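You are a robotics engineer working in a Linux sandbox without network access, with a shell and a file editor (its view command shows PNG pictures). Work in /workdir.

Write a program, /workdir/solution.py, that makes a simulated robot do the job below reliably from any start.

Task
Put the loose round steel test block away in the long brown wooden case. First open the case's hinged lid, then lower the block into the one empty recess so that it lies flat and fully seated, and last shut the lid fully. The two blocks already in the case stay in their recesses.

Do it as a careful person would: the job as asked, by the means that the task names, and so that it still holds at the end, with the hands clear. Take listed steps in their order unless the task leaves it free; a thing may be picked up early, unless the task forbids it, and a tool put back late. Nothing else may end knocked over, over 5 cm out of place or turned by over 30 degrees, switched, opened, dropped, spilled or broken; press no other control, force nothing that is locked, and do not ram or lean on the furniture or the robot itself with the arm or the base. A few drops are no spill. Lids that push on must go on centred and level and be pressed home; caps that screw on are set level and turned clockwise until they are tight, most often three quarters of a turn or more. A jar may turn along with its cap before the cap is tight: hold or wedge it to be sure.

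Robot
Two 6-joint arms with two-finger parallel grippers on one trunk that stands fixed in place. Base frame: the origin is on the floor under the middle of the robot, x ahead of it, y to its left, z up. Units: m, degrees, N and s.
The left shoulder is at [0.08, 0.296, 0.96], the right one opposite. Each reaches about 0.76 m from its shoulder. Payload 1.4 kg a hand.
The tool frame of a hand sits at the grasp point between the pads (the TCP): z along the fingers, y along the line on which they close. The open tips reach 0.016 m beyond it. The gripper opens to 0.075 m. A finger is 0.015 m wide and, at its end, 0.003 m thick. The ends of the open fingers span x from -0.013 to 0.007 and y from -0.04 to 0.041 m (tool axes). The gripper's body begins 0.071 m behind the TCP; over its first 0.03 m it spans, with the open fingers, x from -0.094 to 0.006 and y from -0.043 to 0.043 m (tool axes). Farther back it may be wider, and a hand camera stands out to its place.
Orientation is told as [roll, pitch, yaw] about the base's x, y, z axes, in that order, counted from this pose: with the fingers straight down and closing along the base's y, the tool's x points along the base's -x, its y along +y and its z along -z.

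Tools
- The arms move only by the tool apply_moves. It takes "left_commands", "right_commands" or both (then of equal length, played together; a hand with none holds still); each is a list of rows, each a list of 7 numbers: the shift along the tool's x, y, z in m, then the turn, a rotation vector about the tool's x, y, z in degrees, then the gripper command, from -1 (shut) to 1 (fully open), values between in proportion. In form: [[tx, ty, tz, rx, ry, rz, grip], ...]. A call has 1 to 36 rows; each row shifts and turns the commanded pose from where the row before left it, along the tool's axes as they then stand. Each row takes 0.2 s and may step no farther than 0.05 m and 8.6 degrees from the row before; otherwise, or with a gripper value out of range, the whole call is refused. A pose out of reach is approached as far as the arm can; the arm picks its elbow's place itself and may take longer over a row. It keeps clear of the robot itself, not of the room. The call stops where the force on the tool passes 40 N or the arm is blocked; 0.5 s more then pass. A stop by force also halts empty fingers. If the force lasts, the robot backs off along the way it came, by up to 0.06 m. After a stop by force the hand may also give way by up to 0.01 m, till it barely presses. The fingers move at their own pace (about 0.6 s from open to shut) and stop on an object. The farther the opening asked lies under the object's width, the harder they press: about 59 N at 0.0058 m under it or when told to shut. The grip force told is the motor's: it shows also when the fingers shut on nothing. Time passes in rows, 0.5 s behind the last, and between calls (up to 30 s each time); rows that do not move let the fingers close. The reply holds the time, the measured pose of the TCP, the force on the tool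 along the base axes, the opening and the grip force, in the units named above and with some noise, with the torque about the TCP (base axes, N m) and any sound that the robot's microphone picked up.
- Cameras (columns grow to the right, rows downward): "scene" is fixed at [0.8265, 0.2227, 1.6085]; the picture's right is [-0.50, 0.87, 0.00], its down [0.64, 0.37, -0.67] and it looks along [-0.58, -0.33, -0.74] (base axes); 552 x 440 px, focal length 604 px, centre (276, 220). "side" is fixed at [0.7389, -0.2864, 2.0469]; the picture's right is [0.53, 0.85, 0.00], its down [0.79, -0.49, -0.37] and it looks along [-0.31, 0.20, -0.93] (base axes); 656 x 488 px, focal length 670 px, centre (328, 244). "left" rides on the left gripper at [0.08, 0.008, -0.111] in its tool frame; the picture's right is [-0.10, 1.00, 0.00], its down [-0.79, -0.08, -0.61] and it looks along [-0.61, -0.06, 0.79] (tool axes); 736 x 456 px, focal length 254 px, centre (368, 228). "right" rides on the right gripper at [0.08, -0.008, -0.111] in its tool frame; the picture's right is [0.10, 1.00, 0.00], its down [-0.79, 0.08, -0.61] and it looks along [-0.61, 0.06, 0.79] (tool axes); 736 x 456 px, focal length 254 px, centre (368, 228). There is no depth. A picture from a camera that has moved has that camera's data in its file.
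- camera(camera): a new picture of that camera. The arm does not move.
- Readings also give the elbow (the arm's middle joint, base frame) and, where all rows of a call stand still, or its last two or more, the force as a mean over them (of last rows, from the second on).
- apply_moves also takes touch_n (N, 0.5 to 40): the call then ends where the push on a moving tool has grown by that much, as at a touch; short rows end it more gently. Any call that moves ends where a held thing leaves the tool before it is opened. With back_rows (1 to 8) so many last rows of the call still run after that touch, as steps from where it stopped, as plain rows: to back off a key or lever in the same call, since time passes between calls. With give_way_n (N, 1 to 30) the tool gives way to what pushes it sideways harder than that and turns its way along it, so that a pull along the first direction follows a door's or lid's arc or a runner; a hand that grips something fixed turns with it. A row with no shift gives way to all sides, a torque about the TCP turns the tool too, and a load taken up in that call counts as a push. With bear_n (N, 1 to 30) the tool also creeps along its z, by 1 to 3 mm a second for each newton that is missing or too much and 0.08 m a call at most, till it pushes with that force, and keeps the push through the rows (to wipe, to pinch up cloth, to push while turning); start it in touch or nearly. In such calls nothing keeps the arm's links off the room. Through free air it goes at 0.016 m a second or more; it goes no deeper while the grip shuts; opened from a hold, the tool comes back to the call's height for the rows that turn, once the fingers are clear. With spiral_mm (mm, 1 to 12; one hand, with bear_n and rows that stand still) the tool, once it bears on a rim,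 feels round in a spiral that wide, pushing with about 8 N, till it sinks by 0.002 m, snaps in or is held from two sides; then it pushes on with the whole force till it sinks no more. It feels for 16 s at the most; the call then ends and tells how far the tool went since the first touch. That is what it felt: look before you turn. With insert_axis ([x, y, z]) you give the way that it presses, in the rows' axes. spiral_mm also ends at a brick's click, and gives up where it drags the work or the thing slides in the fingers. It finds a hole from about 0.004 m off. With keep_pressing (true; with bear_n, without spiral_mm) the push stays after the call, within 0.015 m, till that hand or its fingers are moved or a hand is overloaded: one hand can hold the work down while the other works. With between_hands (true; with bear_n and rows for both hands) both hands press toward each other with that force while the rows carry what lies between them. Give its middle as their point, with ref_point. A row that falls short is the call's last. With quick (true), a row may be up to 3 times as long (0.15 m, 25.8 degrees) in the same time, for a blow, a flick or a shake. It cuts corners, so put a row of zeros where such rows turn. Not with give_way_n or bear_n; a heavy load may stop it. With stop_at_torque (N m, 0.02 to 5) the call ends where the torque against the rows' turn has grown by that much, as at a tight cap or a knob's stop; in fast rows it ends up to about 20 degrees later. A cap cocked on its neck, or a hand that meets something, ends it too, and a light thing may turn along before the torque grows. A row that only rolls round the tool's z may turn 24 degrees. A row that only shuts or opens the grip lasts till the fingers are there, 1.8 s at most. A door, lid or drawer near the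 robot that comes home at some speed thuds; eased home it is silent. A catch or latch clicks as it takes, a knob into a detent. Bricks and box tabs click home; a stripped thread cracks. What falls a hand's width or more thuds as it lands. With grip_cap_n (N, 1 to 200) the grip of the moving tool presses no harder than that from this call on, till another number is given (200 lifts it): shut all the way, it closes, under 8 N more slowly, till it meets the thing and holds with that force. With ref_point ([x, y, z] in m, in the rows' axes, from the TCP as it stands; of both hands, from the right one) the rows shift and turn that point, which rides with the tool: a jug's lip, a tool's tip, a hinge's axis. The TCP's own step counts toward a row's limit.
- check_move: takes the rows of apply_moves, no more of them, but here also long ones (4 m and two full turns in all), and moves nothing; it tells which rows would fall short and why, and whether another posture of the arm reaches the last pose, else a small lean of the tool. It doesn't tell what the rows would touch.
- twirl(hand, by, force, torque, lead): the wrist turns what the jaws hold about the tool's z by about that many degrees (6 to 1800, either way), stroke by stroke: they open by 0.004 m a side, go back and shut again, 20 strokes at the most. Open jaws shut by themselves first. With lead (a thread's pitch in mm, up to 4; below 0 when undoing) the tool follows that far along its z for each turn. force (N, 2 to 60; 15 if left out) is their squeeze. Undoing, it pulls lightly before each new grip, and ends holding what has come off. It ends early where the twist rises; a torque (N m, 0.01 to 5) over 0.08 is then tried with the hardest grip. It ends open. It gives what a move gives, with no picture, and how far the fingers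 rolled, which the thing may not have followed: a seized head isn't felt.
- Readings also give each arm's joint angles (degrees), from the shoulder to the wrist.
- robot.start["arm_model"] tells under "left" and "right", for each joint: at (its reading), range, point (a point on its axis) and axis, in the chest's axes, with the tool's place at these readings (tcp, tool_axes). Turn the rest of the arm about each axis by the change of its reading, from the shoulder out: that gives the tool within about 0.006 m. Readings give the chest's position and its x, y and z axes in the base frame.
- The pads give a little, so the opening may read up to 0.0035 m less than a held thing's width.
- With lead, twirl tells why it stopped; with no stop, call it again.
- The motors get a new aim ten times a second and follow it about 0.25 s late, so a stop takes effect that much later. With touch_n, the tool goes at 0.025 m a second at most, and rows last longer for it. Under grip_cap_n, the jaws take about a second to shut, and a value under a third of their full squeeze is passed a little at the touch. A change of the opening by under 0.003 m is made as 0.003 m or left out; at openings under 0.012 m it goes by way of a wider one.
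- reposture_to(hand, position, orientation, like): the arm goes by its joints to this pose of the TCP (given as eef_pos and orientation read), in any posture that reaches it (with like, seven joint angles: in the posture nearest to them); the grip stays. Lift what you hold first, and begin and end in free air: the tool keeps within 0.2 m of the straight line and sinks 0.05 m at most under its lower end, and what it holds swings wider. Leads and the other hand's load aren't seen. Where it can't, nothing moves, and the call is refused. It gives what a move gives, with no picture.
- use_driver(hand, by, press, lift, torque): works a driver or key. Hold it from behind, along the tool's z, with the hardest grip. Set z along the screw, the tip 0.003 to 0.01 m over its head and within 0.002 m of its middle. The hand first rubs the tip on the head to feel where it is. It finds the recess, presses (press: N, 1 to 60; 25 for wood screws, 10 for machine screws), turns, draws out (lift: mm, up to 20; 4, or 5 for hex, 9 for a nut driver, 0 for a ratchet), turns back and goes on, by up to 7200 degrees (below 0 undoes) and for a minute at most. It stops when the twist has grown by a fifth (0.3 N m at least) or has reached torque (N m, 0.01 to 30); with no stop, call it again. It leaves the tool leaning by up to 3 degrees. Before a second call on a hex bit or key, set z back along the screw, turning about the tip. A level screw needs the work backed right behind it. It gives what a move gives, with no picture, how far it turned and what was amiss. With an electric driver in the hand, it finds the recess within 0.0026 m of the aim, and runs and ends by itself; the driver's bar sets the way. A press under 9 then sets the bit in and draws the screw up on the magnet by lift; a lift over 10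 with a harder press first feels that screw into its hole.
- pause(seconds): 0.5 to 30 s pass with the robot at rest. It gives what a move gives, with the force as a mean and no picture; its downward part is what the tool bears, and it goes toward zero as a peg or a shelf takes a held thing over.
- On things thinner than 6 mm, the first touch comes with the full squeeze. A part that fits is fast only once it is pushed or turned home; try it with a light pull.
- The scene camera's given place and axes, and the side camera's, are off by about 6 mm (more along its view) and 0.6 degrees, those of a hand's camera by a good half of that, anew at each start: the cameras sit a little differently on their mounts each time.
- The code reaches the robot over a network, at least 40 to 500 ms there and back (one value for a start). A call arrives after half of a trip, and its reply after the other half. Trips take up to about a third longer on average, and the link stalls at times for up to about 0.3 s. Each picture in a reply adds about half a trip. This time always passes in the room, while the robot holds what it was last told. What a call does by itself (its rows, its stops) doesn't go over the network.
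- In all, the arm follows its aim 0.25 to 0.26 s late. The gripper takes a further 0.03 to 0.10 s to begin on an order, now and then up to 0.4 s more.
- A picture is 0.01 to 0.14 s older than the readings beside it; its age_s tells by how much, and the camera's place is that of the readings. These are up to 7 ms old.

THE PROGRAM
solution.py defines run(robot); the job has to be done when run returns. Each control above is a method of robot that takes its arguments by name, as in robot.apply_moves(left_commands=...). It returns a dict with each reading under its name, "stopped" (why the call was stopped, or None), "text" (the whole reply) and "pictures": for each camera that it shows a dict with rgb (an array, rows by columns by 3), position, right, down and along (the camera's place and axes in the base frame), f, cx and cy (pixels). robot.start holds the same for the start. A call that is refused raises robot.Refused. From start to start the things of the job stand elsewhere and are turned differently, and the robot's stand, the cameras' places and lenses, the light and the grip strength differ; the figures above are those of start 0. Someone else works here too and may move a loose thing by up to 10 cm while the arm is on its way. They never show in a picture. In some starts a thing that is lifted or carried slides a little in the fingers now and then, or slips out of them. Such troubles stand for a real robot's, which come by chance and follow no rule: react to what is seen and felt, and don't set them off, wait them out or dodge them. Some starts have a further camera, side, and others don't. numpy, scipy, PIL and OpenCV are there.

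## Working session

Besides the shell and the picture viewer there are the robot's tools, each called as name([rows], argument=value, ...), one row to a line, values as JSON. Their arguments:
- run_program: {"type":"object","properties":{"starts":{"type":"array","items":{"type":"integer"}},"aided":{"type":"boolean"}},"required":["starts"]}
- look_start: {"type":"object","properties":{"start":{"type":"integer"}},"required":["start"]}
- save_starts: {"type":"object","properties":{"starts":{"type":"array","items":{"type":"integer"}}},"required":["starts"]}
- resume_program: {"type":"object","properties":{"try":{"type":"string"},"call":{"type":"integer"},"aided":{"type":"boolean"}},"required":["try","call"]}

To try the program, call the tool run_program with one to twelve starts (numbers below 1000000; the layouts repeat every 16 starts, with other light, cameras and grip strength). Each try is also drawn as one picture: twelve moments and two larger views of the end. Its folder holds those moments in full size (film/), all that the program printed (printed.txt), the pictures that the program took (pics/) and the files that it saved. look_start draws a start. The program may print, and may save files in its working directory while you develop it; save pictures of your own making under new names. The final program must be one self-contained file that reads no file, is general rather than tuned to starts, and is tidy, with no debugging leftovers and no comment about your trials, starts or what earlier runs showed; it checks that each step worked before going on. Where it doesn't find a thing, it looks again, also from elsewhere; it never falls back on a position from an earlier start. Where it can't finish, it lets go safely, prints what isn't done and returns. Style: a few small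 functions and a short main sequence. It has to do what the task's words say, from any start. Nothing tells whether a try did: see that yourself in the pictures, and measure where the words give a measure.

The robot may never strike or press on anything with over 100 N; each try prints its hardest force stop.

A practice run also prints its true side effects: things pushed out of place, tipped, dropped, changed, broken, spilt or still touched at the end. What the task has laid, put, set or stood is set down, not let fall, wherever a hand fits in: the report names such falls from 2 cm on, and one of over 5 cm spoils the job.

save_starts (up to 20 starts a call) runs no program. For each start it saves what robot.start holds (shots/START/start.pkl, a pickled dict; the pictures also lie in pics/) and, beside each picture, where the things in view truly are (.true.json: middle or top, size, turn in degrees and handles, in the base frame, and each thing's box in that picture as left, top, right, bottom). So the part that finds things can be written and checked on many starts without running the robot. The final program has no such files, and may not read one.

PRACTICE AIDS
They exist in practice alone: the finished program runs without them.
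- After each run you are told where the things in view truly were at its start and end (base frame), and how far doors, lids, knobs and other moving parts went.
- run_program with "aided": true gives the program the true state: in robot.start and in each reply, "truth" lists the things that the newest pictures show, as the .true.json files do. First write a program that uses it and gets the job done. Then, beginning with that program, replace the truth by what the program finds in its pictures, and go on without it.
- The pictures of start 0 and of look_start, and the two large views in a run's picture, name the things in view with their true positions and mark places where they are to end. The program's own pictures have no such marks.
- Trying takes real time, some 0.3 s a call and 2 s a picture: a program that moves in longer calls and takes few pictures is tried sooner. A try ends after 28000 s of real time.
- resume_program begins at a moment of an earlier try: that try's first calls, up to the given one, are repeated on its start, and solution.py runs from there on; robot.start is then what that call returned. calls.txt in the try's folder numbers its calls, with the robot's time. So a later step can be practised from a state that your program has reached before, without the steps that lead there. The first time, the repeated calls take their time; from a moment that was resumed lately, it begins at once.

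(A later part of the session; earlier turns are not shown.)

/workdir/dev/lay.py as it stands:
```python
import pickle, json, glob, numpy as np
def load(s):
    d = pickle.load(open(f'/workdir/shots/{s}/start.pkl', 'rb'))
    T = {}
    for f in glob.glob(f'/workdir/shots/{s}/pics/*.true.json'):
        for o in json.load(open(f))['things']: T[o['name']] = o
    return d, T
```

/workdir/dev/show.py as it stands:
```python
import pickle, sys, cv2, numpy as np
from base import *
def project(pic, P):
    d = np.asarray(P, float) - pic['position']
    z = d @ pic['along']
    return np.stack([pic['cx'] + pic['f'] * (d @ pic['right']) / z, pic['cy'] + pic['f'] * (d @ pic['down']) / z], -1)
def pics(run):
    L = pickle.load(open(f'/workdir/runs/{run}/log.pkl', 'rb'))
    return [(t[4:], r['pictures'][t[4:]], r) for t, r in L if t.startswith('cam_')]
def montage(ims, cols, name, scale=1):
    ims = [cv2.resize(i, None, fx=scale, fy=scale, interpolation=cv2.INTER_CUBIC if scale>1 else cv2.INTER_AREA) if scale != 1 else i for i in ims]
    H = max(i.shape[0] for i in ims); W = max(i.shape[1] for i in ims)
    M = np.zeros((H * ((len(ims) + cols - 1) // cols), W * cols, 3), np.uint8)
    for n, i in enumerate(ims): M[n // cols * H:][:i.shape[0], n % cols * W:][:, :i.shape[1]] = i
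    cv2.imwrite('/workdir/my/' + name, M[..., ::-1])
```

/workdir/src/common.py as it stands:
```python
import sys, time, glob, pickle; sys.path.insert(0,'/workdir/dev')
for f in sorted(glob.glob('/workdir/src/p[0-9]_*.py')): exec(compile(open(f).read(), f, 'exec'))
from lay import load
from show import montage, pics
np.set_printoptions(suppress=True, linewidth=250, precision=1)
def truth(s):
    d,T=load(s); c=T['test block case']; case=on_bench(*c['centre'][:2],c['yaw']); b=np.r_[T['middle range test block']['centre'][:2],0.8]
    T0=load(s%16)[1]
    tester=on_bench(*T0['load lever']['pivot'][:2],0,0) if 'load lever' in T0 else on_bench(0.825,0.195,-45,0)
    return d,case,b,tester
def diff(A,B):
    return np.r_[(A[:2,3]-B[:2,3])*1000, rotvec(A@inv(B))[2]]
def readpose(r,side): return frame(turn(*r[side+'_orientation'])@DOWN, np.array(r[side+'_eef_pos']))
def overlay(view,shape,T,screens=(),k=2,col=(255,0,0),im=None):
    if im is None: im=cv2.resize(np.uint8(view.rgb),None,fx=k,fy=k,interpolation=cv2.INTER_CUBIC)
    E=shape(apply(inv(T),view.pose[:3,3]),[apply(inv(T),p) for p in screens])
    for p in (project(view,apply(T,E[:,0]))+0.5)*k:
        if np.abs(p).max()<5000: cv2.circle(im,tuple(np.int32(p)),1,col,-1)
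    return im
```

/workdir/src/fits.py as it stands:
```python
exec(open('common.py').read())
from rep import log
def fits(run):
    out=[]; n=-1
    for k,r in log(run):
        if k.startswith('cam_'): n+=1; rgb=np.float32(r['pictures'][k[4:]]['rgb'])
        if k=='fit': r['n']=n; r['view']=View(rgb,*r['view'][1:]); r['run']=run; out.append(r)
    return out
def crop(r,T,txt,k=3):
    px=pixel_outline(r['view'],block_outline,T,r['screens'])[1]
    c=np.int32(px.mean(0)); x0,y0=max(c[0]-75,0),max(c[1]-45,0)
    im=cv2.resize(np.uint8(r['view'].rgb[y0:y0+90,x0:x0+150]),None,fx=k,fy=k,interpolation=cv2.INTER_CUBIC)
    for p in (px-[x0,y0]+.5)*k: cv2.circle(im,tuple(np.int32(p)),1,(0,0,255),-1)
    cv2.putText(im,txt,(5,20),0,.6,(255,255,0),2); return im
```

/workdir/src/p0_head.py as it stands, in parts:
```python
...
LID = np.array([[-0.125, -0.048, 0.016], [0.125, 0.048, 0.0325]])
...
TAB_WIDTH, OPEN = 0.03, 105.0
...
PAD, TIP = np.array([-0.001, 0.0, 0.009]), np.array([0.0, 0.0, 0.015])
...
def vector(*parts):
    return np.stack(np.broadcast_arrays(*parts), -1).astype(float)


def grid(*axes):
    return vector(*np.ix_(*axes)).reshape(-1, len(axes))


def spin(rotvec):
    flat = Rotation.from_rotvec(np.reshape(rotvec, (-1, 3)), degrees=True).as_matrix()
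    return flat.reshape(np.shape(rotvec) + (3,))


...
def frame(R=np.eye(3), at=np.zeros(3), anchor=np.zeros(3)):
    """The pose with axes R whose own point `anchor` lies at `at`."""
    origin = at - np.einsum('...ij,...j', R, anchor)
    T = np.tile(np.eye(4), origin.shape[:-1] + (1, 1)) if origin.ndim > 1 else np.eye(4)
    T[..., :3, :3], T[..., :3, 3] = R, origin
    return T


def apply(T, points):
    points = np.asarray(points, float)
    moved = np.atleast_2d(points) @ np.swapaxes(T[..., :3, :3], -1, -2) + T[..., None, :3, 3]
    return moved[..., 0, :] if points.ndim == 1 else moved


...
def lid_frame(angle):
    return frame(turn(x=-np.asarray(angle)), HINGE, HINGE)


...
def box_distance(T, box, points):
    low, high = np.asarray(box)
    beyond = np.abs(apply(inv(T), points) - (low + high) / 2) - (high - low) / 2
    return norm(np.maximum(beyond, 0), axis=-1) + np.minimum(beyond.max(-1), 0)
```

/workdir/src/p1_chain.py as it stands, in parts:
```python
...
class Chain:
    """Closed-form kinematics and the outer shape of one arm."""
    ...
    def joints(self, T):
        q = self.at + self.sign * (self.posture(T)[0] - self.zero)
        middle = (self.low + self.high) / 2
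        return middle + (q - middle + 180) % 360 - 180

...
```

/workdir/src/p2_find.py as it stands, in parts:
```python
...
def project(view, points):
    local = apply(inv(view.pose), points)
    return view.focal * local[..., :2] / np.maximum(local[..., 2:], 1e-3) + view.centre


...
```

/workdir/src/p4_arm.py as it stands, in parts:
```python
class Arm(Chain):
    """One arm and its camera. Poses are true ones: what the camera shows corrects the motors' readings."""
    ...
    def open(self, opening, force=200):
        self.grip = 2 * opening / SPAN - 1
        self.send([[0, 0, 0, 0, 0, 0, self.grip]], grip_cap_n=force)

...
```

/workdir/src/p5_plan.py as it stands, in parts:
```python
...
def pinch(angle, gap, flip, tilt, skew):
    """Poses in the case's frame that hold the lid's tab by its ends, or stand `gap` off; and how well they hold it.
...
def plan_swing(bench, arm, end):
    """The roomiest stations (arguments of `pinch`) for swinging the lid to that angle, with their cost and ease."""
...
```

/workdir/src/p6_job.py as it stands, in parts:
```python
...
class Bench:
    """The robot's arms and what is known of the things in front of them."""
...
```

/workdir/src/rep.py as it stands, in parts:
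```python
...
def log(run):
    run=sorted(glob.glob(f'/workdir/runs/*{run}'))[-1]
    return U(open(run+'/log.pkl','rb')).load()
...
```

View /workdir/my/rep.png

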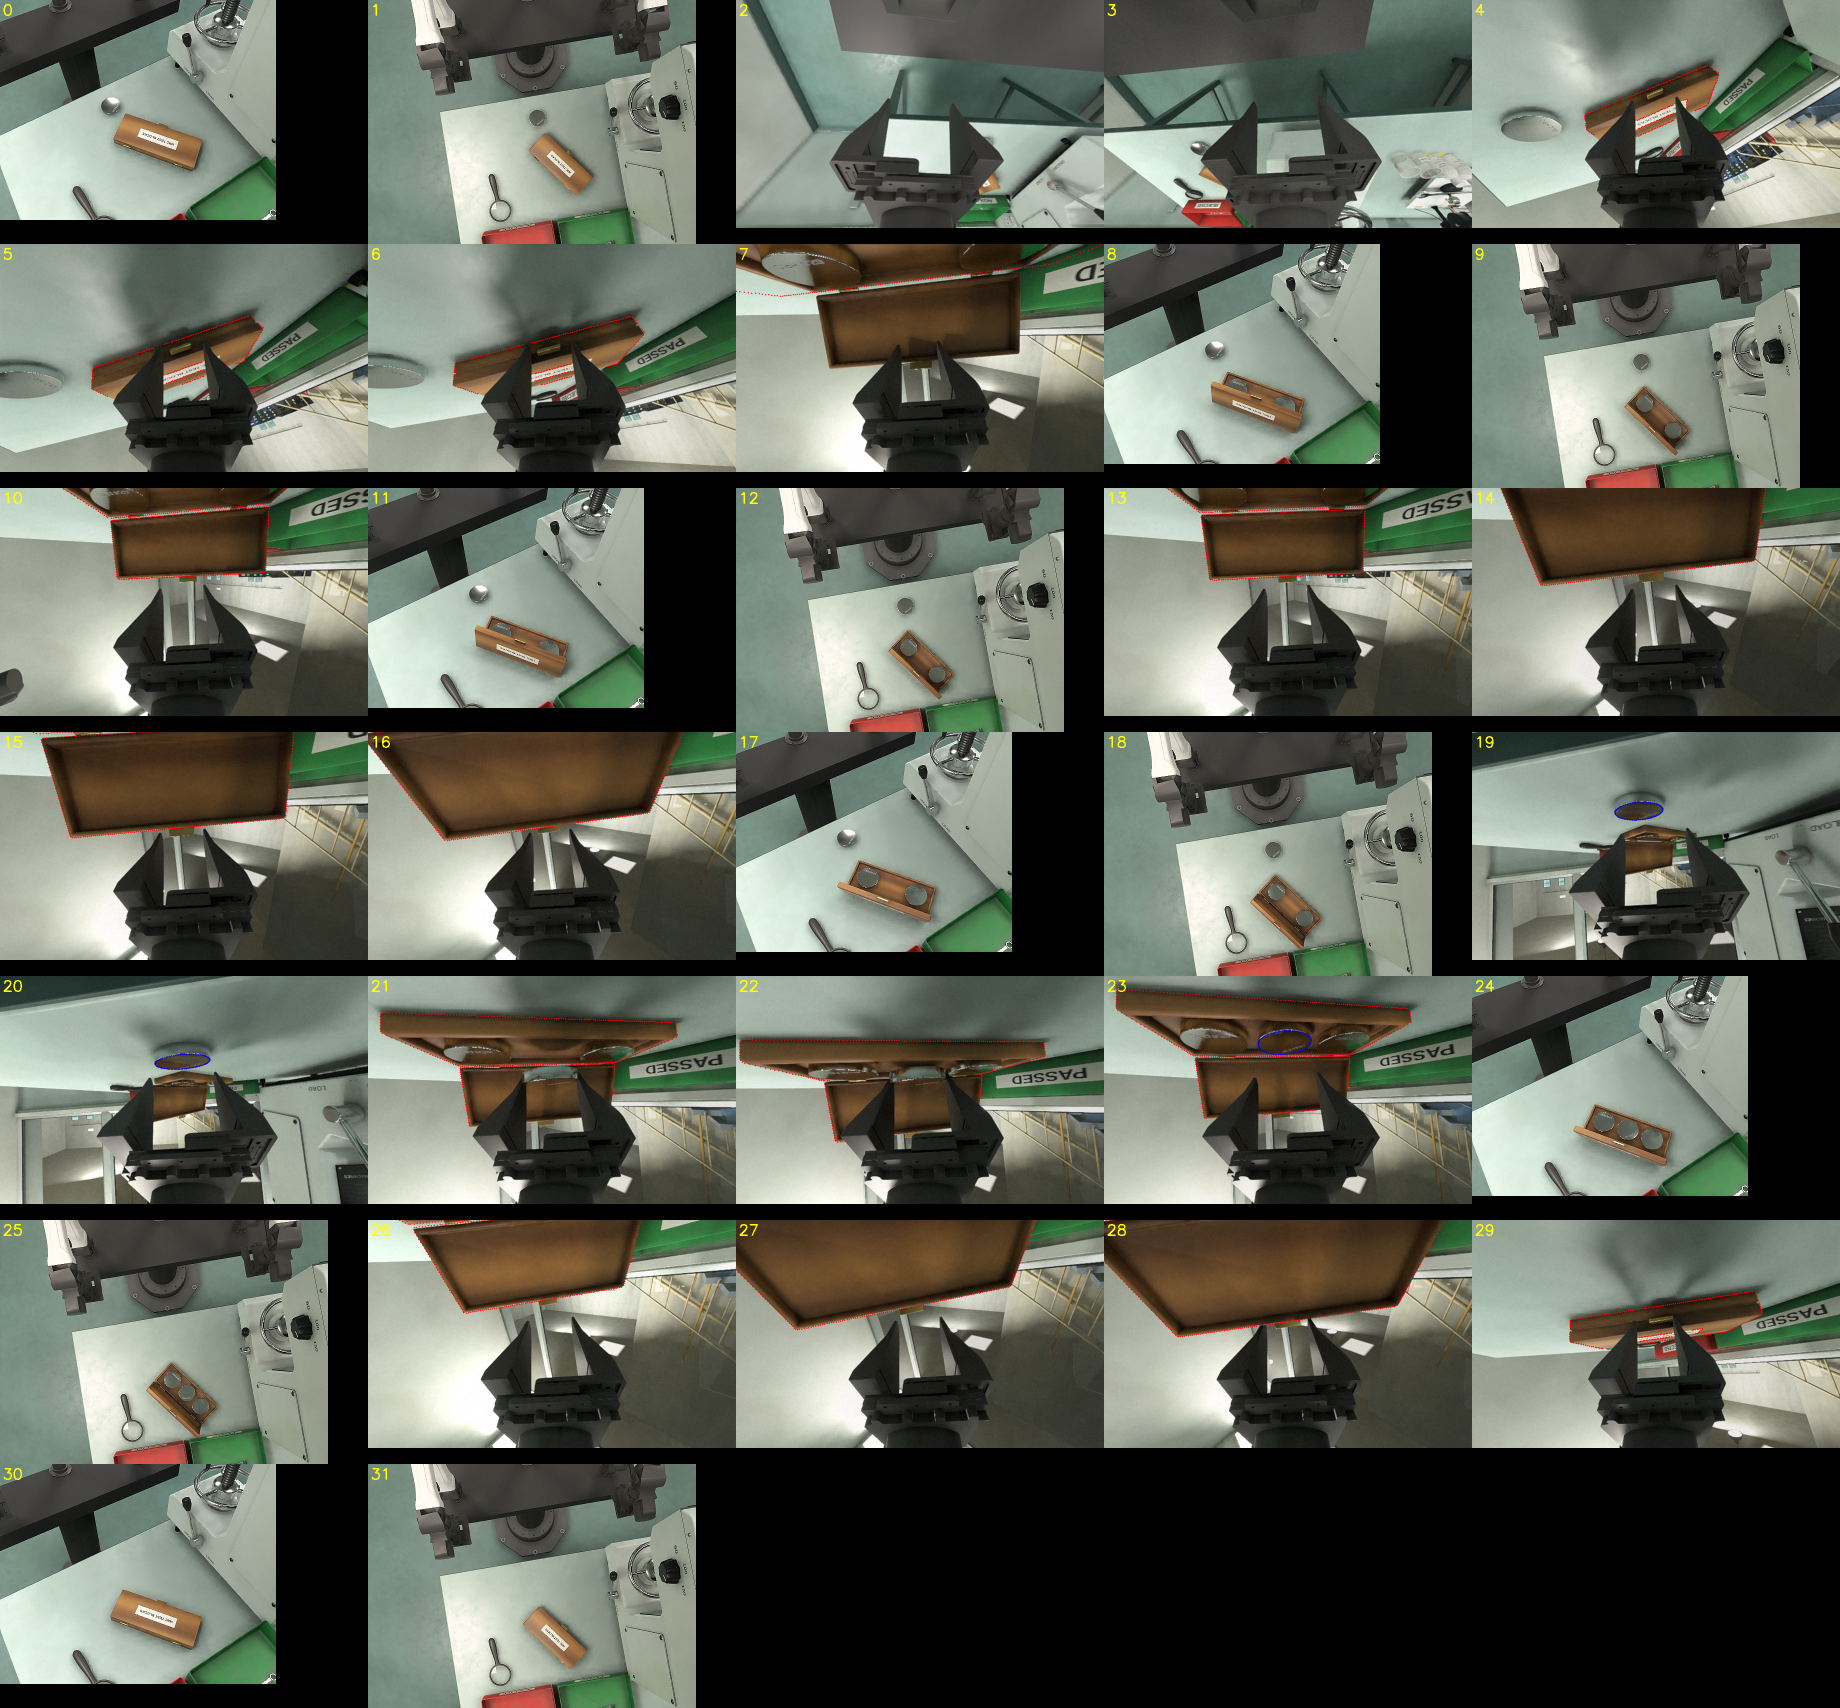

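```bash
cd /workdir/src; cat > t_cart.py <<'E'
exec(open('common.py').read())
from rep import log
L=log(sys.argv[1]); side=sys.argv[2]; t0,t1=map(float,sys.argv[3:5]); st=L[0][1]; ch=Chain(st,side)
aim=readpose(st,side); prev=aim
for k,r in L:
    if k!='apply_moves' or side+'_commands' not in r['args']: continue
    rows=r['args'][side+'_commands']
    for row in rows: aim=aim@frame(spin(row[3:6]),np.array(row[:3]))
    rd=readpose(r,side)
    if t0<r['time']<t1: print(r['time'],len(rows),'pos',apply(rd,TIP)*1000,'aim-read',(apply(aim,TIP)-apply(rd,TIP))*1000,'lag',ch.joints(aim)-ch.joints(rd),'F',np.round(r[side+'_ft_force']),r[side+'_grip_width'],'STOP' if r['stopped'] else '')
    if r['stopped']: aim=rd
    elif 'out of reach' in r['text']: aim=rd if np.any(rows[0][:6]) else frame(rd[:3,:3],aim[:3,3])
E
python3 t_cart.py 022_start101 left 20 66;  python3 t_cart.py 022_start101 left 240 272; python3 t_cart.py 021_start21 left 20 66; ls ../runs/022_start101/film
```

```text
20.2 1 pos [195.5 302.4 970.3] aim-read [1.2 0.3 1. ] lag [-0.1  0.3 -0.4  0.2 -0.  -0.2] F [-1. -1. -2.] 0.05 
27.1 28 pos [560.9  71.9 881.7] aim-read [ 2.8  0.6 -4.7] lag [-0.2  0.9 -0.5 -0.3 -0.2 -0.3] F [-10.   6.  -0.] 0.05 
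33.6 7 pos [592.2  63.3 844. ] aim-read [-1.6  1.5 -5.9] lag [-0.2  0.7 -0.4  0.6 -0.4  0.2] F [-9.  4. -0.] 0.05 
34.6 2 pos [590.2  63.7 843. ] aim-read [-1.   1.2  5.7] lag [-0.2 -0.9  0.4  0.3 -0.5  0.1] F [10. -6.  0.] 0.05 
35.6 2 pos [591.3  62.3 843.7] aim-read [1.7 0.1 7.7] lag [-0.1 -1.   0.4 -0.3 -0.2  0.2] F [ 5. -3.  0.] 0.05 
38.5 4 pos [599.   53.5 830.3] aim-read [-0.7  0.7 -9.2] lag [-0.2  1.1 -0.4  0.1 -0.5 -0. ] F [-12.   6.   0.] 0.05 
39.4 2 pos [599.4  52.3 830.7] aim-read [ 0.5  0.4 -7.2] lag [-0.2  0.8 -0.1 -0.4 -0.5 -0.1] F [-14.   7.  -0.] 0.05 
40.4 2 pos [600.2  52.9 832.7] aim-read [ 1.8 -1.9  0.7] lag [-0.1 -0.3  0.8 -1.4 -0.4  0.4] F [ 6. -4.  1.] 0.05 
41.6 3 pos [600.   53.1 830.8] aim-read [ -0.6   1.4 -16.5] lag [-0.1  1.5  0.7 -1.4  0.   0.2] F [1. 0. 4.] 0.05 
44.2 2 pos [598.8  50.9 830.3] aim-read [  2.7  -3.2 -14.8] lag [ 0.2  2.  -0.3 -1.7 -0.   0.1] F [-9.  5.  3.] 0.05 
45.2 2 pos [599.   50.8 830.1] aim-read [  3.5  -3.2 -17.9] lag [ 0.1  1.9  0.5 -2.8 -0.1 -0.2] F [-12.   6.   4.] 0.05 
46.2 2 pos [600.6  52.7 829.7] aim-read [ -0.8  -1.6 -26.2] lag [ 0.1  2.3  1.5 -3.1 -0.2  0.4] F [ 0. -0.  9.] 0.05 
47.2 2 pos [599.2  50.2 829.2] aim-read [ -0.8  -2.2 -28.2] lag [ 0.4  2.6  1.3 -3.2  0.6  0.3] F [1. 2. 9.] 0.05 
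49.4 1 pos [597.7  49.8 826.1] aim-read [  0.7  -1.8 -25. ] lag [ 0.2  2.3  1.3 -3.3  0.4  0.3] F [ 2. -1.  9.] 0.0297 
57.4 36 pos [676.2 -45.8 930.9] aim-read [ -3.7   0.8 -24.4] lag [ 0.3  1.5  0.5  0.8  0.8 -0.3] F [1. 0. 2.] 0.0297 
59.5 6 pos [680.1 -51.2 910.9] aim-read [-0.9 -2.6 -6.4] lag [ 0.3  0.8 -0.4  0.1  0.2 -0.1] F [12. -3.  0.] 0.0109 STOP
60.5 1 pos [680.3 -50.5 910.3] aim-read [-0.2 -0.7  0.6] lag [ 0.1 -0.  -0.1  0.1  0.1 -0. ] F [ 0. -0.  0.] 0.0444 
240.9 2 pos [705.1 -78.5 949.7] aim-read [-1.9 -2.4 -8.3] lag [ 0.3  0.5  0.2 -0.   0.4 -0.1] F [-2.  2.  0.] 0.0504 
242.1 3 pos [705.6 -79.7 953.9] aim-read [-2.  -3.8 14.8] lag [ 0.3 -1.1  0.2 -0.6 -0.1 -0.1] F [ 4. -3. -1.] 0.0504 
244.4 4 pos [710.1 -92.5 943.6] aim-read [ 0.5  1.1 -4.4] lag [-0.1  0.5 -0.7  0.9 -0.3 -0. ] F [-14.   6.   0.] 0.0504 
245.3 2 pos [709.1 -91.1 936.1] aim-read [-0.4  2.1 -7.6] lag [-0.2  0.4 -0.   0.7 -0.5 -0.1] F [ 1. -1.  2.] 0.0504 
246.8 4 pos [710.7 -90.5 946.2] aim-read [ 1.4  0.5 16.9] lag [-0.1 -0.9 -0.5 -0.1 -0.2  0. ] F [ 2. -3. -2.] 0.0504 
248.1 4 pos [709.4 -91.9 936.7] aim-read [-1.1  0.1 -7. ] lag [ 0.1  0.2  0.1  0.7  0.3 -0.2] F [ 4. -2.  0.] 0.0504 
250.2 2 pos [710.1 -90.6 937. ] aim-read [ 0.8  0.3 -1.8] lag [ 0.   0.5 -1.4  1.7  0.3 -0.2] F [-4.  2. -0.] 0.0504 
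250.9 1 pos [711.2 -90.3 941.6] aim-read [ 0.5 -0.4 -5.1] lag [ 0.1  0.7 -0.8  0.8  0.4 -0.2] F [-16.   8.   1.] 0.0504 
251.9 2 pos [710.5 -91.1 936.6] aim-read [ 0.8  1.1 -7.2] lag [ 0.   0.5  0.5 -0.6  0.6 -0.2] F [-7.  4.  2.] 0.0504 
253.1 3 pos [711.5 -89.3 937.9] aim-read [ 0.8 -0.6 13.3] lag [ 0.1 -0.9 -0.1 -0.1  0.4 -0.2] F [ 0. -1. -2.] 0.0504 
255.5 1 pos [711.  -89.9 938.3] aim-read [ 1.2 -0.1 12.9] lag [ 0.1 -0.9  0.1 -0.3  0.7 -0.2] F [ 3. -2. -1.] 0.0297 
263.3 36 pos [635.9  14.1 872. ] aim-read [-3.4  3.4 -6.3] lag [ 0.   0.4 -0.6  2.   0.7 -0.4] F [-4.  0. -1.] 0.0297 
270.1 31 pos [622.3  16.8 837.4] aim-read [ 5.1  5.1 -7.8] lag [-0.   0.7  0.5 -1.5  2.  -0.4] F [-3.  2. -0.] 0.0123 STOP
271.1 1 pos [623.2  16.7 838. ] aim-read [-0.9  0.  -0.6] lag [-0.1  0.  -0.   0.2 -0.5 -0.1] F [ 2. -1. -0.] 0.0451 
23.3 1 pos [198.5 301.8 974.4] aim-read [ 1.3 -0.8  0.8] lag [-0.   0.2 -0.3  0.  -0.3  0. ] F [-1. -1. -2.] 0.05 
30.4 28 pos [595.4  67.8 886.7] aim-read [-0.3  1.  -5.9] lag [-0.1  0.4  0.4 -0.3 -0.1 -0.2] F [-11.   6.  -1.] 0.05 
33.5 7 pos [585.9  63.1 842.5] aim-read [1.1 0.7 7.8] lag [-0.1 -1.3  1.1 -1.  -0.2 -0.1] F [ 7. -4. -2.] 0.05 
34.7 2 pos [591.5  60.2 847.1] aim-read [ 2.2  1.  -1.9] lag [-0.2  0.4 -0.1 -0.5 -0.1 -0.1] F [-9.  6.  1.] 0.05 
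35.9 2 pos [591.2  60.7 847. ] aim-read [-0.6  2.  -3.9] lag [-0.2  0.4 -0.2  0.4 -0.1 -0.1] F [-4.  1.  0.] 0.05 
38.5 3 pos [593.9  52.5 828.2] aim-read [ 0.5  1.  -4.7] lag [-0.2  0.4  0.5 -1.1 -0.3  0.3] F [-4.  1.  1.] 0.05 
39.7 2 pos [599.6  51.  832.7] aim-read [ 2.6 -0.6 -0.7] lag [-0.1  0.4 -0.2 -0.6 -0.2  0. ] F [-6.  1.  1.] 0.05 
40.9 2 pos [596.5  49.9 830.9] aim-read [ 0.  -0.1 -2.5] lag [ 0.1  0.4 -0.2  0.1  0.2  0.2] F [-4.  2.  0.] 0.05 
42.1 2 pos [596.8  52.1 828.5] aim-read [-0.5  1.3 -3.7] lag [-0.1  0.3  0.1  0.  -0.1 -0.3] F [-2.  1.  1.] 0.05 
44.3 2 pos [598.8  51.1 832.7] aim-read [ 0.2  0.1 -1.6] lag [-0.1  0.4 -0.6  0.6 -0.4 -0.4] F [-8.  2.  0.] 0.05 
45.6 2 pos [597.2  50.4 830.1] aim-read [-0.8  1.1 -3.8] lag [-0.1  0.3  0.1 -0.  -0.3 -0.2] F [-8.  3.  1.] 0.05 
46.8 2 pos [597.9  51.  832.2] aim-read [ 1.1  1.2 -1.6] lag [-0.1  0.3 -0.3  0.1  0.2  0.3] F [-4.  1. -0.] 0.05 
48.0 2 pos [598.3  50.6 832.3] aim-read [-1.   2.3 -6.5] lag [-0.1  0.3  0.9 -1.1  0.2  0.3] F [ 2. -1.  2.] 0.05 
50.6 1 pos [598.5  50.9 830.6] aim-read [-1.2  2.  -4.7] lag [-0.1  0.3  0.4 -0.3 -0.   0. ] F [-2.  2. -0.] 0.0298 
58.6 36 pos [662.4 -39.2 936.6] aim-read [ 2.6  1.  -5.4] lag [ 0.   0.7 -0.1 -0.4  0.7 -0. ] F [-9.  4.  1.] 0.0298 
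61.8 12 pos [671.8 -52.8 935.1] aim-read [ 1.7  1.  -9.4] lag [ 0.   0.7  0.7 -1.3  0.5 -0.1] F [-5.  3.  2.] 0.0298 
63.0 1 pos [672.3 -52.9 935.8] aim-read [  1.2   1.1 -10. ] lag [-0.   0.7  0.8 -1.2  0.4 -0.1] F [-2.  1.  1.] 0.0449 
00_0s.png
01_13s.png
02_34s.png
03_57s.png
04_84s.png
05_105s.png
06_136s.png
07_166s.png
08_196s.png
09_221s.png
10_263s.png
11_287s.png
```

```bash
cd /workdir/src; cat > t_lag.py <<'E'
exec(open('common.py').read())
from rep import log
np.set_printoptions(precision=2)
F=[];H=[];P=[]
for run in [p.split('/')[-1] for p in sorted(glob.glob('/workdir/runs/02[0-9]_start*'))]:
    L=log(run); st=L[0][1]
    for side in ('left','right'):
        ch=Chain(st,side); aim=readpose(st,side); pq=ch.joints(aim); rowsF=[]
        for k,r in L:
            if k!='apply_moves' or side+'_commands' not in r['args']: continue
            rows=r['args'][side+'_commands']; 
            for row in rows: pa=aim; aim=aim@frame(spin(row[3:6]),np.array(row[:3]))
            rd=readpose(r,side); q=ch.joints(rd); lag=ch.joints(aim)-q; w=r[side+'_grip_width']
            if r['stopped']: aim=rd
            elif 'out of reach' in r['text']: aim=rd if np.any(rows[0][:6]) else frame(rd[:3,:3],aim[:3,3])
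            elif not np.any(rows[0][:6]):
                if 0.025<w<0.035: P.append(lag); 
                if 0.025<w<0.035 and norm((aim-rd)[:3,3])>0.011: print(run,r['time'],'pinch lag',lag,(aim-rd)[:3,3]*1000)
            elif 0.058<w<0.068: H.append(lag)
            elif w>0.04 and len(rows)>=5 and len(rows)<36: F.append(lag); rowsF.append(lag)
        if len(rowsF)>8: print(run,side,np.percentile(rowsF,3,axis=0),np.percentile(rowsF,97,axis=0))
for n,A in (('free',F),('held',H),('pinch',P)): print(n,len(A)); print(np.percentile(A,[0,1,5,95,99,100],axis=0))
E
python3 t_lag.py
```

```text
020_start1 right [-0.32 -1.06 -0.97 -1.05 -0.4  -0.35] [0.32 0.57 0.9  1.15 0.47 0.44]
020_start10 487.9 pinch lag [-0.82 -0.88  6.55 -2.34 -4.56 -0.87] [ -9.69 -12.94 -33.63]
020_start10 right [-2.16 -2.35 -1.4  -1.73 -0.85 -1.74] [0.61 0.73 3.42 2.5  1.01 0.69]
020_start11 left [-0.93 -1.05 -0.51 -1.02 -0.7  -1.08] [0.23 0.64 0.64 0.44 0.15 0.35]
020_start12 right [-0.68 -1.02 -0.85 -0.68 -0.35 -0.58] [0.31 0.8  0.61 0.6  0.42 0.36]
020_start15 205.2 pinch lag [ 0.   -1.19 -1.61  0.28 -0.36 -0.32] [ 3.34  2.89 25.27]
020_start15 right [-1.08 -1.33 -4.2  -1.29 -1.05 -1.41] [0.39 1.29 1.14 2.21 0.62 0.54]
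020_start4 left [-0.33 -1.02 -0.7  -0.64 -0.47 -0.45] [0.36 0.89 0.53 0.68 0.67 0.29]
020_start6 38.8 pinch lag [ 0.13 -1.   -0.24 -0.24  0.22  0.12] [ 3.93  1.55 10.61]
020_start6 right [-0.41 -1.17 -0.64 -0.91 -0.58 -0.39] [0.43 1.05 1.02 0.48 0.77 0.66]
020_start8 right [-0.54 -0.94 -1.01 -1.22 -0.77 -0.67] [0.24 0.96 0.71 0.44 0.23 0.3 ]
020_start9 right [-0.27 -0.62 -1.83 -0.47 -0.61 -0.53] [0.52 1.35 0.57 0.88 0.6  0.9 ]
021_start10 right [-0.46 -1.3  -1.2  -0.95 -0.52 -1.01] [0.91 0.73 1.05 1.75 1.5  1.16]
021_start15 139.2 pinch lag [ 0.25 -0.84 -0.06 -0.12 -0.04 -0.06] [-0.87  3.06 10.55]
021_start15 right [-0.19 -1.11 -1.06 -0.51 -0.61 -0.33] [0.41 0.76 0.49 1.07 0.64 0.83]
021_start18 left [-0.38 -0.31 -1.18 -0.42 -0.53 -0.46] [0.25 0.99 0.29 0.91 0.46 0.3 ]
021_start18 right [-0.31 -1.16 -0.88 -0.77 -0.5  -0.37] [0.17 0.82 1.22 0.46 0.5  0.48]
021_start21 left [-0.66 -1.42 -0.95 -0.97 -0.55 -0.66] [0.5  0.82 0.92 0.84 0.73 0.47]
021_start26 103.1 pinch lag [ 0.7   1.44  0.26  0.43 -1.07  0.37] [ -8.91   7.95 -13.96]
021_start26 347.8 pinch lag [-0.78  0.31  1.52 -1.73 -2.45 -0.97] [  1.38  -4.11 -16.08]
021_start26 right [-0.38 -0.76 -2.13 -0.84 -0.61 -0.66] [1.84 1.47 0.89 2.27 1.97 2.08]
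021_start29 right [-0.68 -0.79 -1.44 -0.99 -0.52 -0.67] [0.19 1.01 0.78 0.97 0.33 0.28]
021_start6 right [-0.62 -1.09 -0.42 -0.95 -0.73 -0.74] [0.35 0.77 0.74 0.36 0.49 0.51]
022_start100 left [-0.38 -1.06 -0.66 -0.48 -0.44 -0.22] [0.36 0.6  0.65 0.81 0.59 0.71]
022_start101 49.4 pinch lag [ 0.22  2.31  1.25 -3.26  0.4   0.27] [  0.73  -1.86 -24.99]
022_start101 255.5 pinch lag [ 0.14 -0.94  0.07 -0.33  0.72 -0.23] [ 1.1  -0.17 12.62]
022_start101 left [-0.83 -1.06 -1.37 -0.74 -0.49 -1.08] [0.35 1.1  0.52 1.24 0.84 0.41]
022_start106 47.8 pinch lag [ 1.07  1.98  1.72  1.5  -1.93  0.32] [-23.21  10.76 -25.51]
022_start106 288.2 pinch lag [-0.13  0.83  0.79  0.01 -0.3   0.13] [ -1.65  -3.04 -11.27]
022_start106 right [-0.26 -1.05 -1.   -0.27 -0.29 -0.65] [1.36 1.17 0.97 1.95 1.53 1.76]
022_start110 left [-0.66 -1.   -1.31 -0.84 -0.8  -0.71] [0.25 1.02 0.55 1.31 0.41 0.49]
022_start29 right [-0.5  -1.08 -1.66 -0.4  -0.65 -0.42] [0.36 1.26 0.77 0.8  0.5  0.57]
022_start97 right [-0.37 -0.81 -1.11 -0.81 -0.59 -0.49] [0.26 1.09 0.43 0.51 0.57 0.42]
free 494
[[-2.49 -2.59 -6.43 -2.62 -1.09 -2.57]
 [-2.01 -2.11 -1.9  -1.18 -0.83 -1.6 ]
 [-0.72 -1.21 -1.28 -0.91 -0.63 -0.86]
 [ 0.47  0.99  1.36  1.27  0.83  0.62]
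 [ 1.23  1.26  2.32  2.13  1.5   1.39]
 [ 1.96  2.21  4.48  3.91  2.35  2.44]]
held 348
[[-0.91 -3.72 -2.38 -3.88 -2.37 -1.37]
 [-0.83 -3.24 -2.04 -3.6  -2.15 -1.28]
 [-0.66 -2.68 -1.7  -3.15 -1.8  -0.85]
 [ 0.28  0.04  1.48  0.35  1.46  0.43]
 [ 0.4   0.88  2.31  1.03  1.99  0.78]
 [ 0.55  1.27  2.57  1.87  2.34  1.2 ]]
pinch 45
[[-0.82 -1.25 -1.61 -3.26 -4.56 -0.97]
 [-0.8  -1.22 -1.5  -2.86 -3.63 -0.93]
 [-0.24 -1.04 -1.15 -1.53 -1.75 -0.31]
 [ 0.31  1.36  1.46  0.79  0.5   0.36]
 [ 0.91  2.16  4.42  1.55  0.69  0.42]
 [ 1.07  2.31  6.55  1.59  0.72  0.44]]
```

```bash
cd /workdir/src; cat > t_tabsize.py <<'E'
exec(open('fits.py').read())
# tab model drawn on close pictures
ims=[]
for run,n in (('022_start100',6),('022_start106',6),('022_start110',6),('021_start18',6),('022_start100',7),('021_start18',7)):
    r=max([r for r in fits(run) if r['n']==n],key=lambda r:r['share']); v=r['view']
    P=apply(r['T']@lid_frame(r['ang']),grid([-.015,.015],[-.060,-.048],[.020,.024])); px=project(v,P); c=np.int32(px.mean(0)); x0,y0=max(c[0]-70,0),max(c[1]-45,0); k=5
    im=cv2.resize(np.uint8(v.rgb[y0:y0+90,x0:x0+140]),None,fx=k,fy=k,interpolation=cv2.INTER_CUBIC)
    for p in (px-[x0,y0]+.5)*k: cv2.circle(im,tuple(np.int32(p)),2,(0,0,255),-1)
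    ims.append(im)
montage(ims,3,'rep.png',1)
E
python3 t_tabsize.py; python3 -c "
import json;d=json.load(open('/workdir/shots/0/pics/000_side.true.json'))
print([x for x in (d if isinstance(d,list) else d['things']) if 'lid' in str(x)])" 2>&1 | tail -3; ls /workdir/shots/0/pics
```

```text
[{'name': 'block case lid', 'centre': [0.433, -0.206, 0.828], 'handles': [[0.428, -0.261, 0.822]], 'moves': 'turns', 'axis': [-1.0, 0.1, 0.0], 'pivot': [0.438, -0.157, 0.816], 'now': -0.0, 'shut_open': [0.0, 105.0], 'box': [234, 270, 332, 410]}, {'name': 'anvil', 'centre': [0.428, 0.4, 1.129], 'moves': 'slides', 'axis': [0.0, 0.0, 1.0], 'now': -0.0, 'shut_open': [-0.03, 0.035], 'box': [555, 74, 598, 139]}]
000_left.json
000_left.png
000_left.true.json
000_right.json
000_right.png
000_right.true.json
000_scene.json
000_scene.png
000_scene.true.json
000_side.json
000_side.png
000_side.true.json
```

View /workdir/my/rep.png

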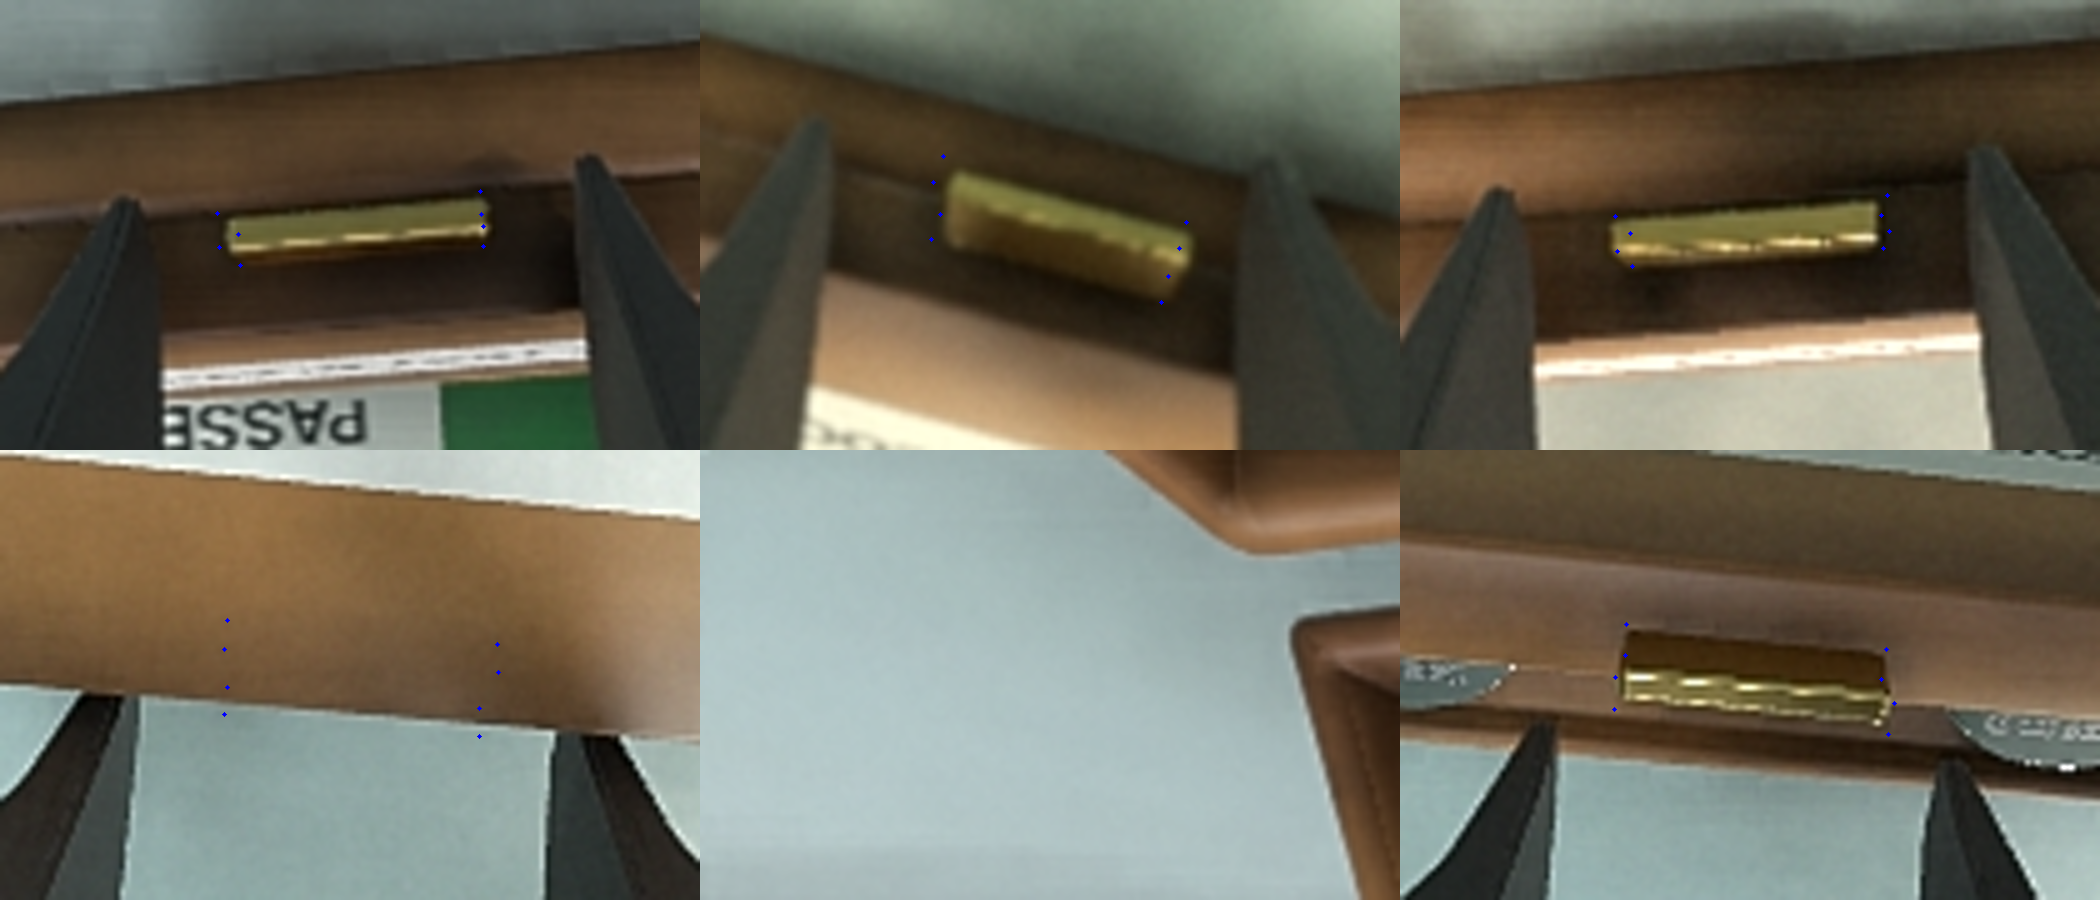

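```bash
cd /workdir/src; cat > t_pinch.py <<'E'
exec(open('common.py').read())
class R: pass
f=lambda v:' '.join(f'{int(round(x)):3d}' for x in v)
Arm.calibrate=lambda *a:None
zs=np.linspace(-0.02,0.016,37)
def exact(st):
    T=pinch(*st.T)[0]; L=inv(lid_frame(st[:,0]))@T; out=[]
    for w in (0.03,0.05):
        P=np.concatenate([vector(x,s*w/2,zs) for s in (-1,1) for x in (0.007,-0.004-(0.0143-zs)-np.clip((zs-0.005)*0.5,0,9))])
        out.append(box_distance(np.eye(4),LID,apply(L,P)).min(-1))
    h=[]
    for s in (-1,1):
        Q=apply(inv(L),grid([s*.015],np.linspace(-.06,-.049,12),[.02,.022,.024])); x,z=Q[...,0],Q[...,2]
        h.append(np.min([0.007-x,0.016-z,(x+0.004+0.0143-z+0.001)/1.414],0).max(-1))
    return out[0]*1000,out[1]*1000,np.min(h,0)*1000
for s in map(int,sys.argv[1:]):
    d,case,b,tester=truth(s); t=time.time(); r=R(); r.start=d
    W=Bench(r); W.case,W.tester,W.angle=case,tester,0.0
    (c,st,e),arm=min(((plan_swing(W,a,OPEN),a) for a in W.arms),key=lambda p:p[0][0])
    print(s,arm.side[0],round(c,2),round(e,2),int(st[0,2]),round(time.time()-t,1)); st=st[2:-2]; a,b,h=exact(st)
    print('  tilt',f(st[:,3]),' skew',f(st[:,4]) if st[:,4].any() else '');print('  clear',f(a),'| open',f(b[[0,-1]]),'| hold',f(h))
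E
python3 t_pinch.py 1 2 5 6 10 14
```

```text
1 r 0.29 0.85 0 2.4
  tilt  45  45  45  45  45  45  45  50  50  50  50  50  skew 
  clear   1   2   3   4   5   6   5   3   2   1   1   1 | open   1   1 | hold   5   6   6   6   6   6   6   6   6   5   4   4
2 r 1.38 0.99 180 2.5
  tilt -20 -20 -20 -20 -15 -15 -15 -15 -15 -15 -15 -15  skew 
  clear   1   1   1   1   1   1   1   2   3   4   5   6 | open   1   6 | hold   4   4   3   3   4   4   5   6   6   6   6   6
5 l 2.61 0.33 0 2.9
  tilt  40  25  30  35  40  45  55  60  65  65  65  70  skew  18  12   6   0   0   0   0   0   0   0   0   0
  clear   1   1   1   3   4   6   3   2   1   1   1   1 | open   1   1 | hold   4   4   5   6   6   6   6   6   5   4   4   3
6 r 0.45 1.11 0 3.1
  tilt  45  45  45  50  50  55  60  60  60  60  60  60  skew 
  clear   1   2   3   4   6   5   3   2   1   1   1   1 | open   1   1 | hold   5   6   6   6   6   6   6   6   5   4   4   3
10 r 2.93 0.56 0 2.5
  tilt  20  15  15  15  10   0 -10 -20 -30 -40 -50 -55  skew -12 -12 -12 -18 -18 -18 -18 -18 -18 -24 -24 -30
  clear   0   0   1   1   1   1   1   1   1   1   1   1 | open  -1   2 | hold   3   4   4   4   4   4   4   4   4   3   3   3
14 l 0.53 1.11 0 2.3
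  tilt  45  50  55  60  65  65  65  65  65  60  60  55  skew   0   0   0   0   0   0   0   0   0   0   0  -6
  clear   1   2   4   6   4   3   2   2   1   1   1   1 | open   1   1 | hold   5   6   6   6   6   6   6   5   5   4   4   3
```

```bash
cd /workdir/src; cat > t_lag2.py <<'E'
exec(open('common.py').read())
from rep import log
np.set_printoptions(precision=2)
A=[];texts={}
for run in [p.split('/')[-1] for p in sorted(glob.glob('/workdir/runs/0[12][0-9]_start*')) if p.split('/')[-1][:3]>='019']:
    L=log(run); st=L[0][1]
    for side in ('left','right'):
        ch=Chain(st,side); aim=readpose(st,side); home=np.r_[ch.point[0,:2]+[0.14,0],0.99]; oor=0
        for k,r in L:
            if k!='apply_moves' or side+'_commands' not in r['args']: continue
            rows=r['args'][side+'_commands']; 
            for row in rows: aim=aim@frame(spin(row[3:6]),np.array(row[:3]))
            rd=readpose(r,side); q=ch.joints(rd); lag=ch.joints(aim)-q
            if r['stopped']: aim=rd; oor+=1
            elif 'out of reach' in r['text']:
                oor+=1; print(run,r['time'],len(rows),[l for l in r['text'].split('\n') if 'out of reach' in l][0][:230])
                aim=rd if np.any(rows[0][:6]) else frame(rd[:3,:3],aim[:3,3])
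            elif norm(rd[:3,3]-home)<0.04 and len(rows)>3:
                A.append(lag)
                if np.abs(lag).max()>1.3: print('   ',run,side,r['time'],oor,lag)
print(len(A)); print(np.percentile(A,[0,5,50,95,100],axis=0))
E
python3 t_lag2.py
```

```text
    019_start13 left 121.0 0 [-1.09  0.14  0.1   0.45 -0.28 -1.36]
019_start2 138.3 1 left hand out of reach, approached as far as the arm can: row 1 (row 1: the arm can't take that pose from this posture; short by 0.0 m and 5.0 degrees)
019_start2 140.8 8 left hand out of reach, approached as far as the arm can: row 7 (row 7: the arm is stretched; short by 0.009 m and 0.0 degrees)
    020_start10 right 56.9 1 [-0.14 -0.64 -0.86  2.32  0.93  0.38]
    020_start10 right 81.0 1 [ 0.09 -0.6  -1.09  2.63  0.86  0.22]
    020_start10 right 114.2 1 [ 0.78 -0.3  -1.65  2.92  1.02  0.66]
020_start10 166.8 1 right hand out of reach, approached as far as the arm can: row 1 (row 1: the arm can't take that pose from this posture; short by 0.0 m and 3.0 degrees)
    020_start10 right 191.2 2 [-2.   -1.28  1.    0.75  0.58 -1.73]
    020_start10 right 217.2 2 [-2.1  -1.45  1.03  0.59  0.42 -1.73]
    020_start10 right 250.9 2 [-2.21 -1.2   0.98  0.67 -0.27 -2.57]
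    020_start10 right 332.1 2 [-1.9  -1.06  0.78  0.66  0.38 -1.59]
020_start10 387.6 1 right hand out of reach, approached as far as the arm can: row 1 (row 1: the arm can't take that pose from this posture; short by 0.0 m and 3.0 degrees)
    020_start10 right 398.3 3 [-2.49 -0.73  0.61  0.92  0.32 -1.75]
    020_start10 right 458.0 3 [-2.05 -1.39  0.83  0.98  0.62 -1.51]
    020_start10 right 514.4 3 [-2.05 -0.81  0.55  0.57  0.23 -1.19]
020_start15 105.4 1 right hand out of reach, approached as far as the arm can: row 1 (row 1: the arm can't take that pose from this posture; short by 0.0 m and 4.0 degrees)
020_start15 108.4 7 right hand out of reach, approached as far as the arm can: row 1 (row 1: the arm is stretched; short by 0.009 m and 1.0 degrees)
    020_start15 right 119.2 2 [-1.2  -1.04  1.12 -1.17 -1.09 -1.51]
    020_start15 right 179.9 2 [-0.95 -1.05  1.07 -1.18 -1.02 -1.34]
    021_start10 right 132.8 1 [ 1.22 -0.73 -0.46  1.37  1.54  1.39]
021_start15 103.3 1 right hand out of reach, approached as far as the arm can: row 1 (row 1: the arm can't take that pose from this posture; short by 0.0 m and 4.0 degrees)
    021_start26 right 122.9 1 [ 1.71 -0.64 -1.2   2.12  1.44  2.44]
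    021_start26 right 158.7 1 [ 1.96 -0.69 -1.26  2.54  1.43  1.86]
    022_start101 left 286.8 2 [-1.62  1.06 -1.48  1.67 -0.48 -1.86]
    022_start106 right 74.9 1 [ 0.46 -0.65 -0.89  1.91  0.66  0.78]
    022_start106 right 145.2 1 [ 0.98 -0.46 -0.92  1.98  1.2   1.32]
    022_start106 right 165.9 1 [ 0.69 -0.4  -0.8   1.62  1.33  1.11]
    022_start106 right 190.5 1 [ 0.84 -0.53 -0.84  1.67  0.76  1.14]
    022_start106 right 232.8 1 [ 1.34 -0.47 -0.92  1.94  0.88  1.75]
    022_start106 right 255.8 1 [ 0.75 -0.27 -0.77  1.74  0.92  0.98]
    022_start106 right 321.8 1 [ 1.41 -0.68 -0.67  1.87  1.5   1.78]
022_start29 262.7 1 right hand out of reach, approached as far as the arm can: row 1 (row 1: the arm can't take that pose from this posture; short by 0.0 m and 5.0 degrees)
220
[[-2.49 -1.45 -1.65 -1.26 -1.09 -2.57]
 [-1.08 -0.81 -0.84 -0.32 -0.6  -1.2 ]
 [-0.2  -0.19  0.22  0.26 -0.07 -0.14]
 [ 0.7   0.47  0.86  1.67  0.86  1.03]
 [ 1.96  1.06  1.18  2.92  1.54  2.44]]
```

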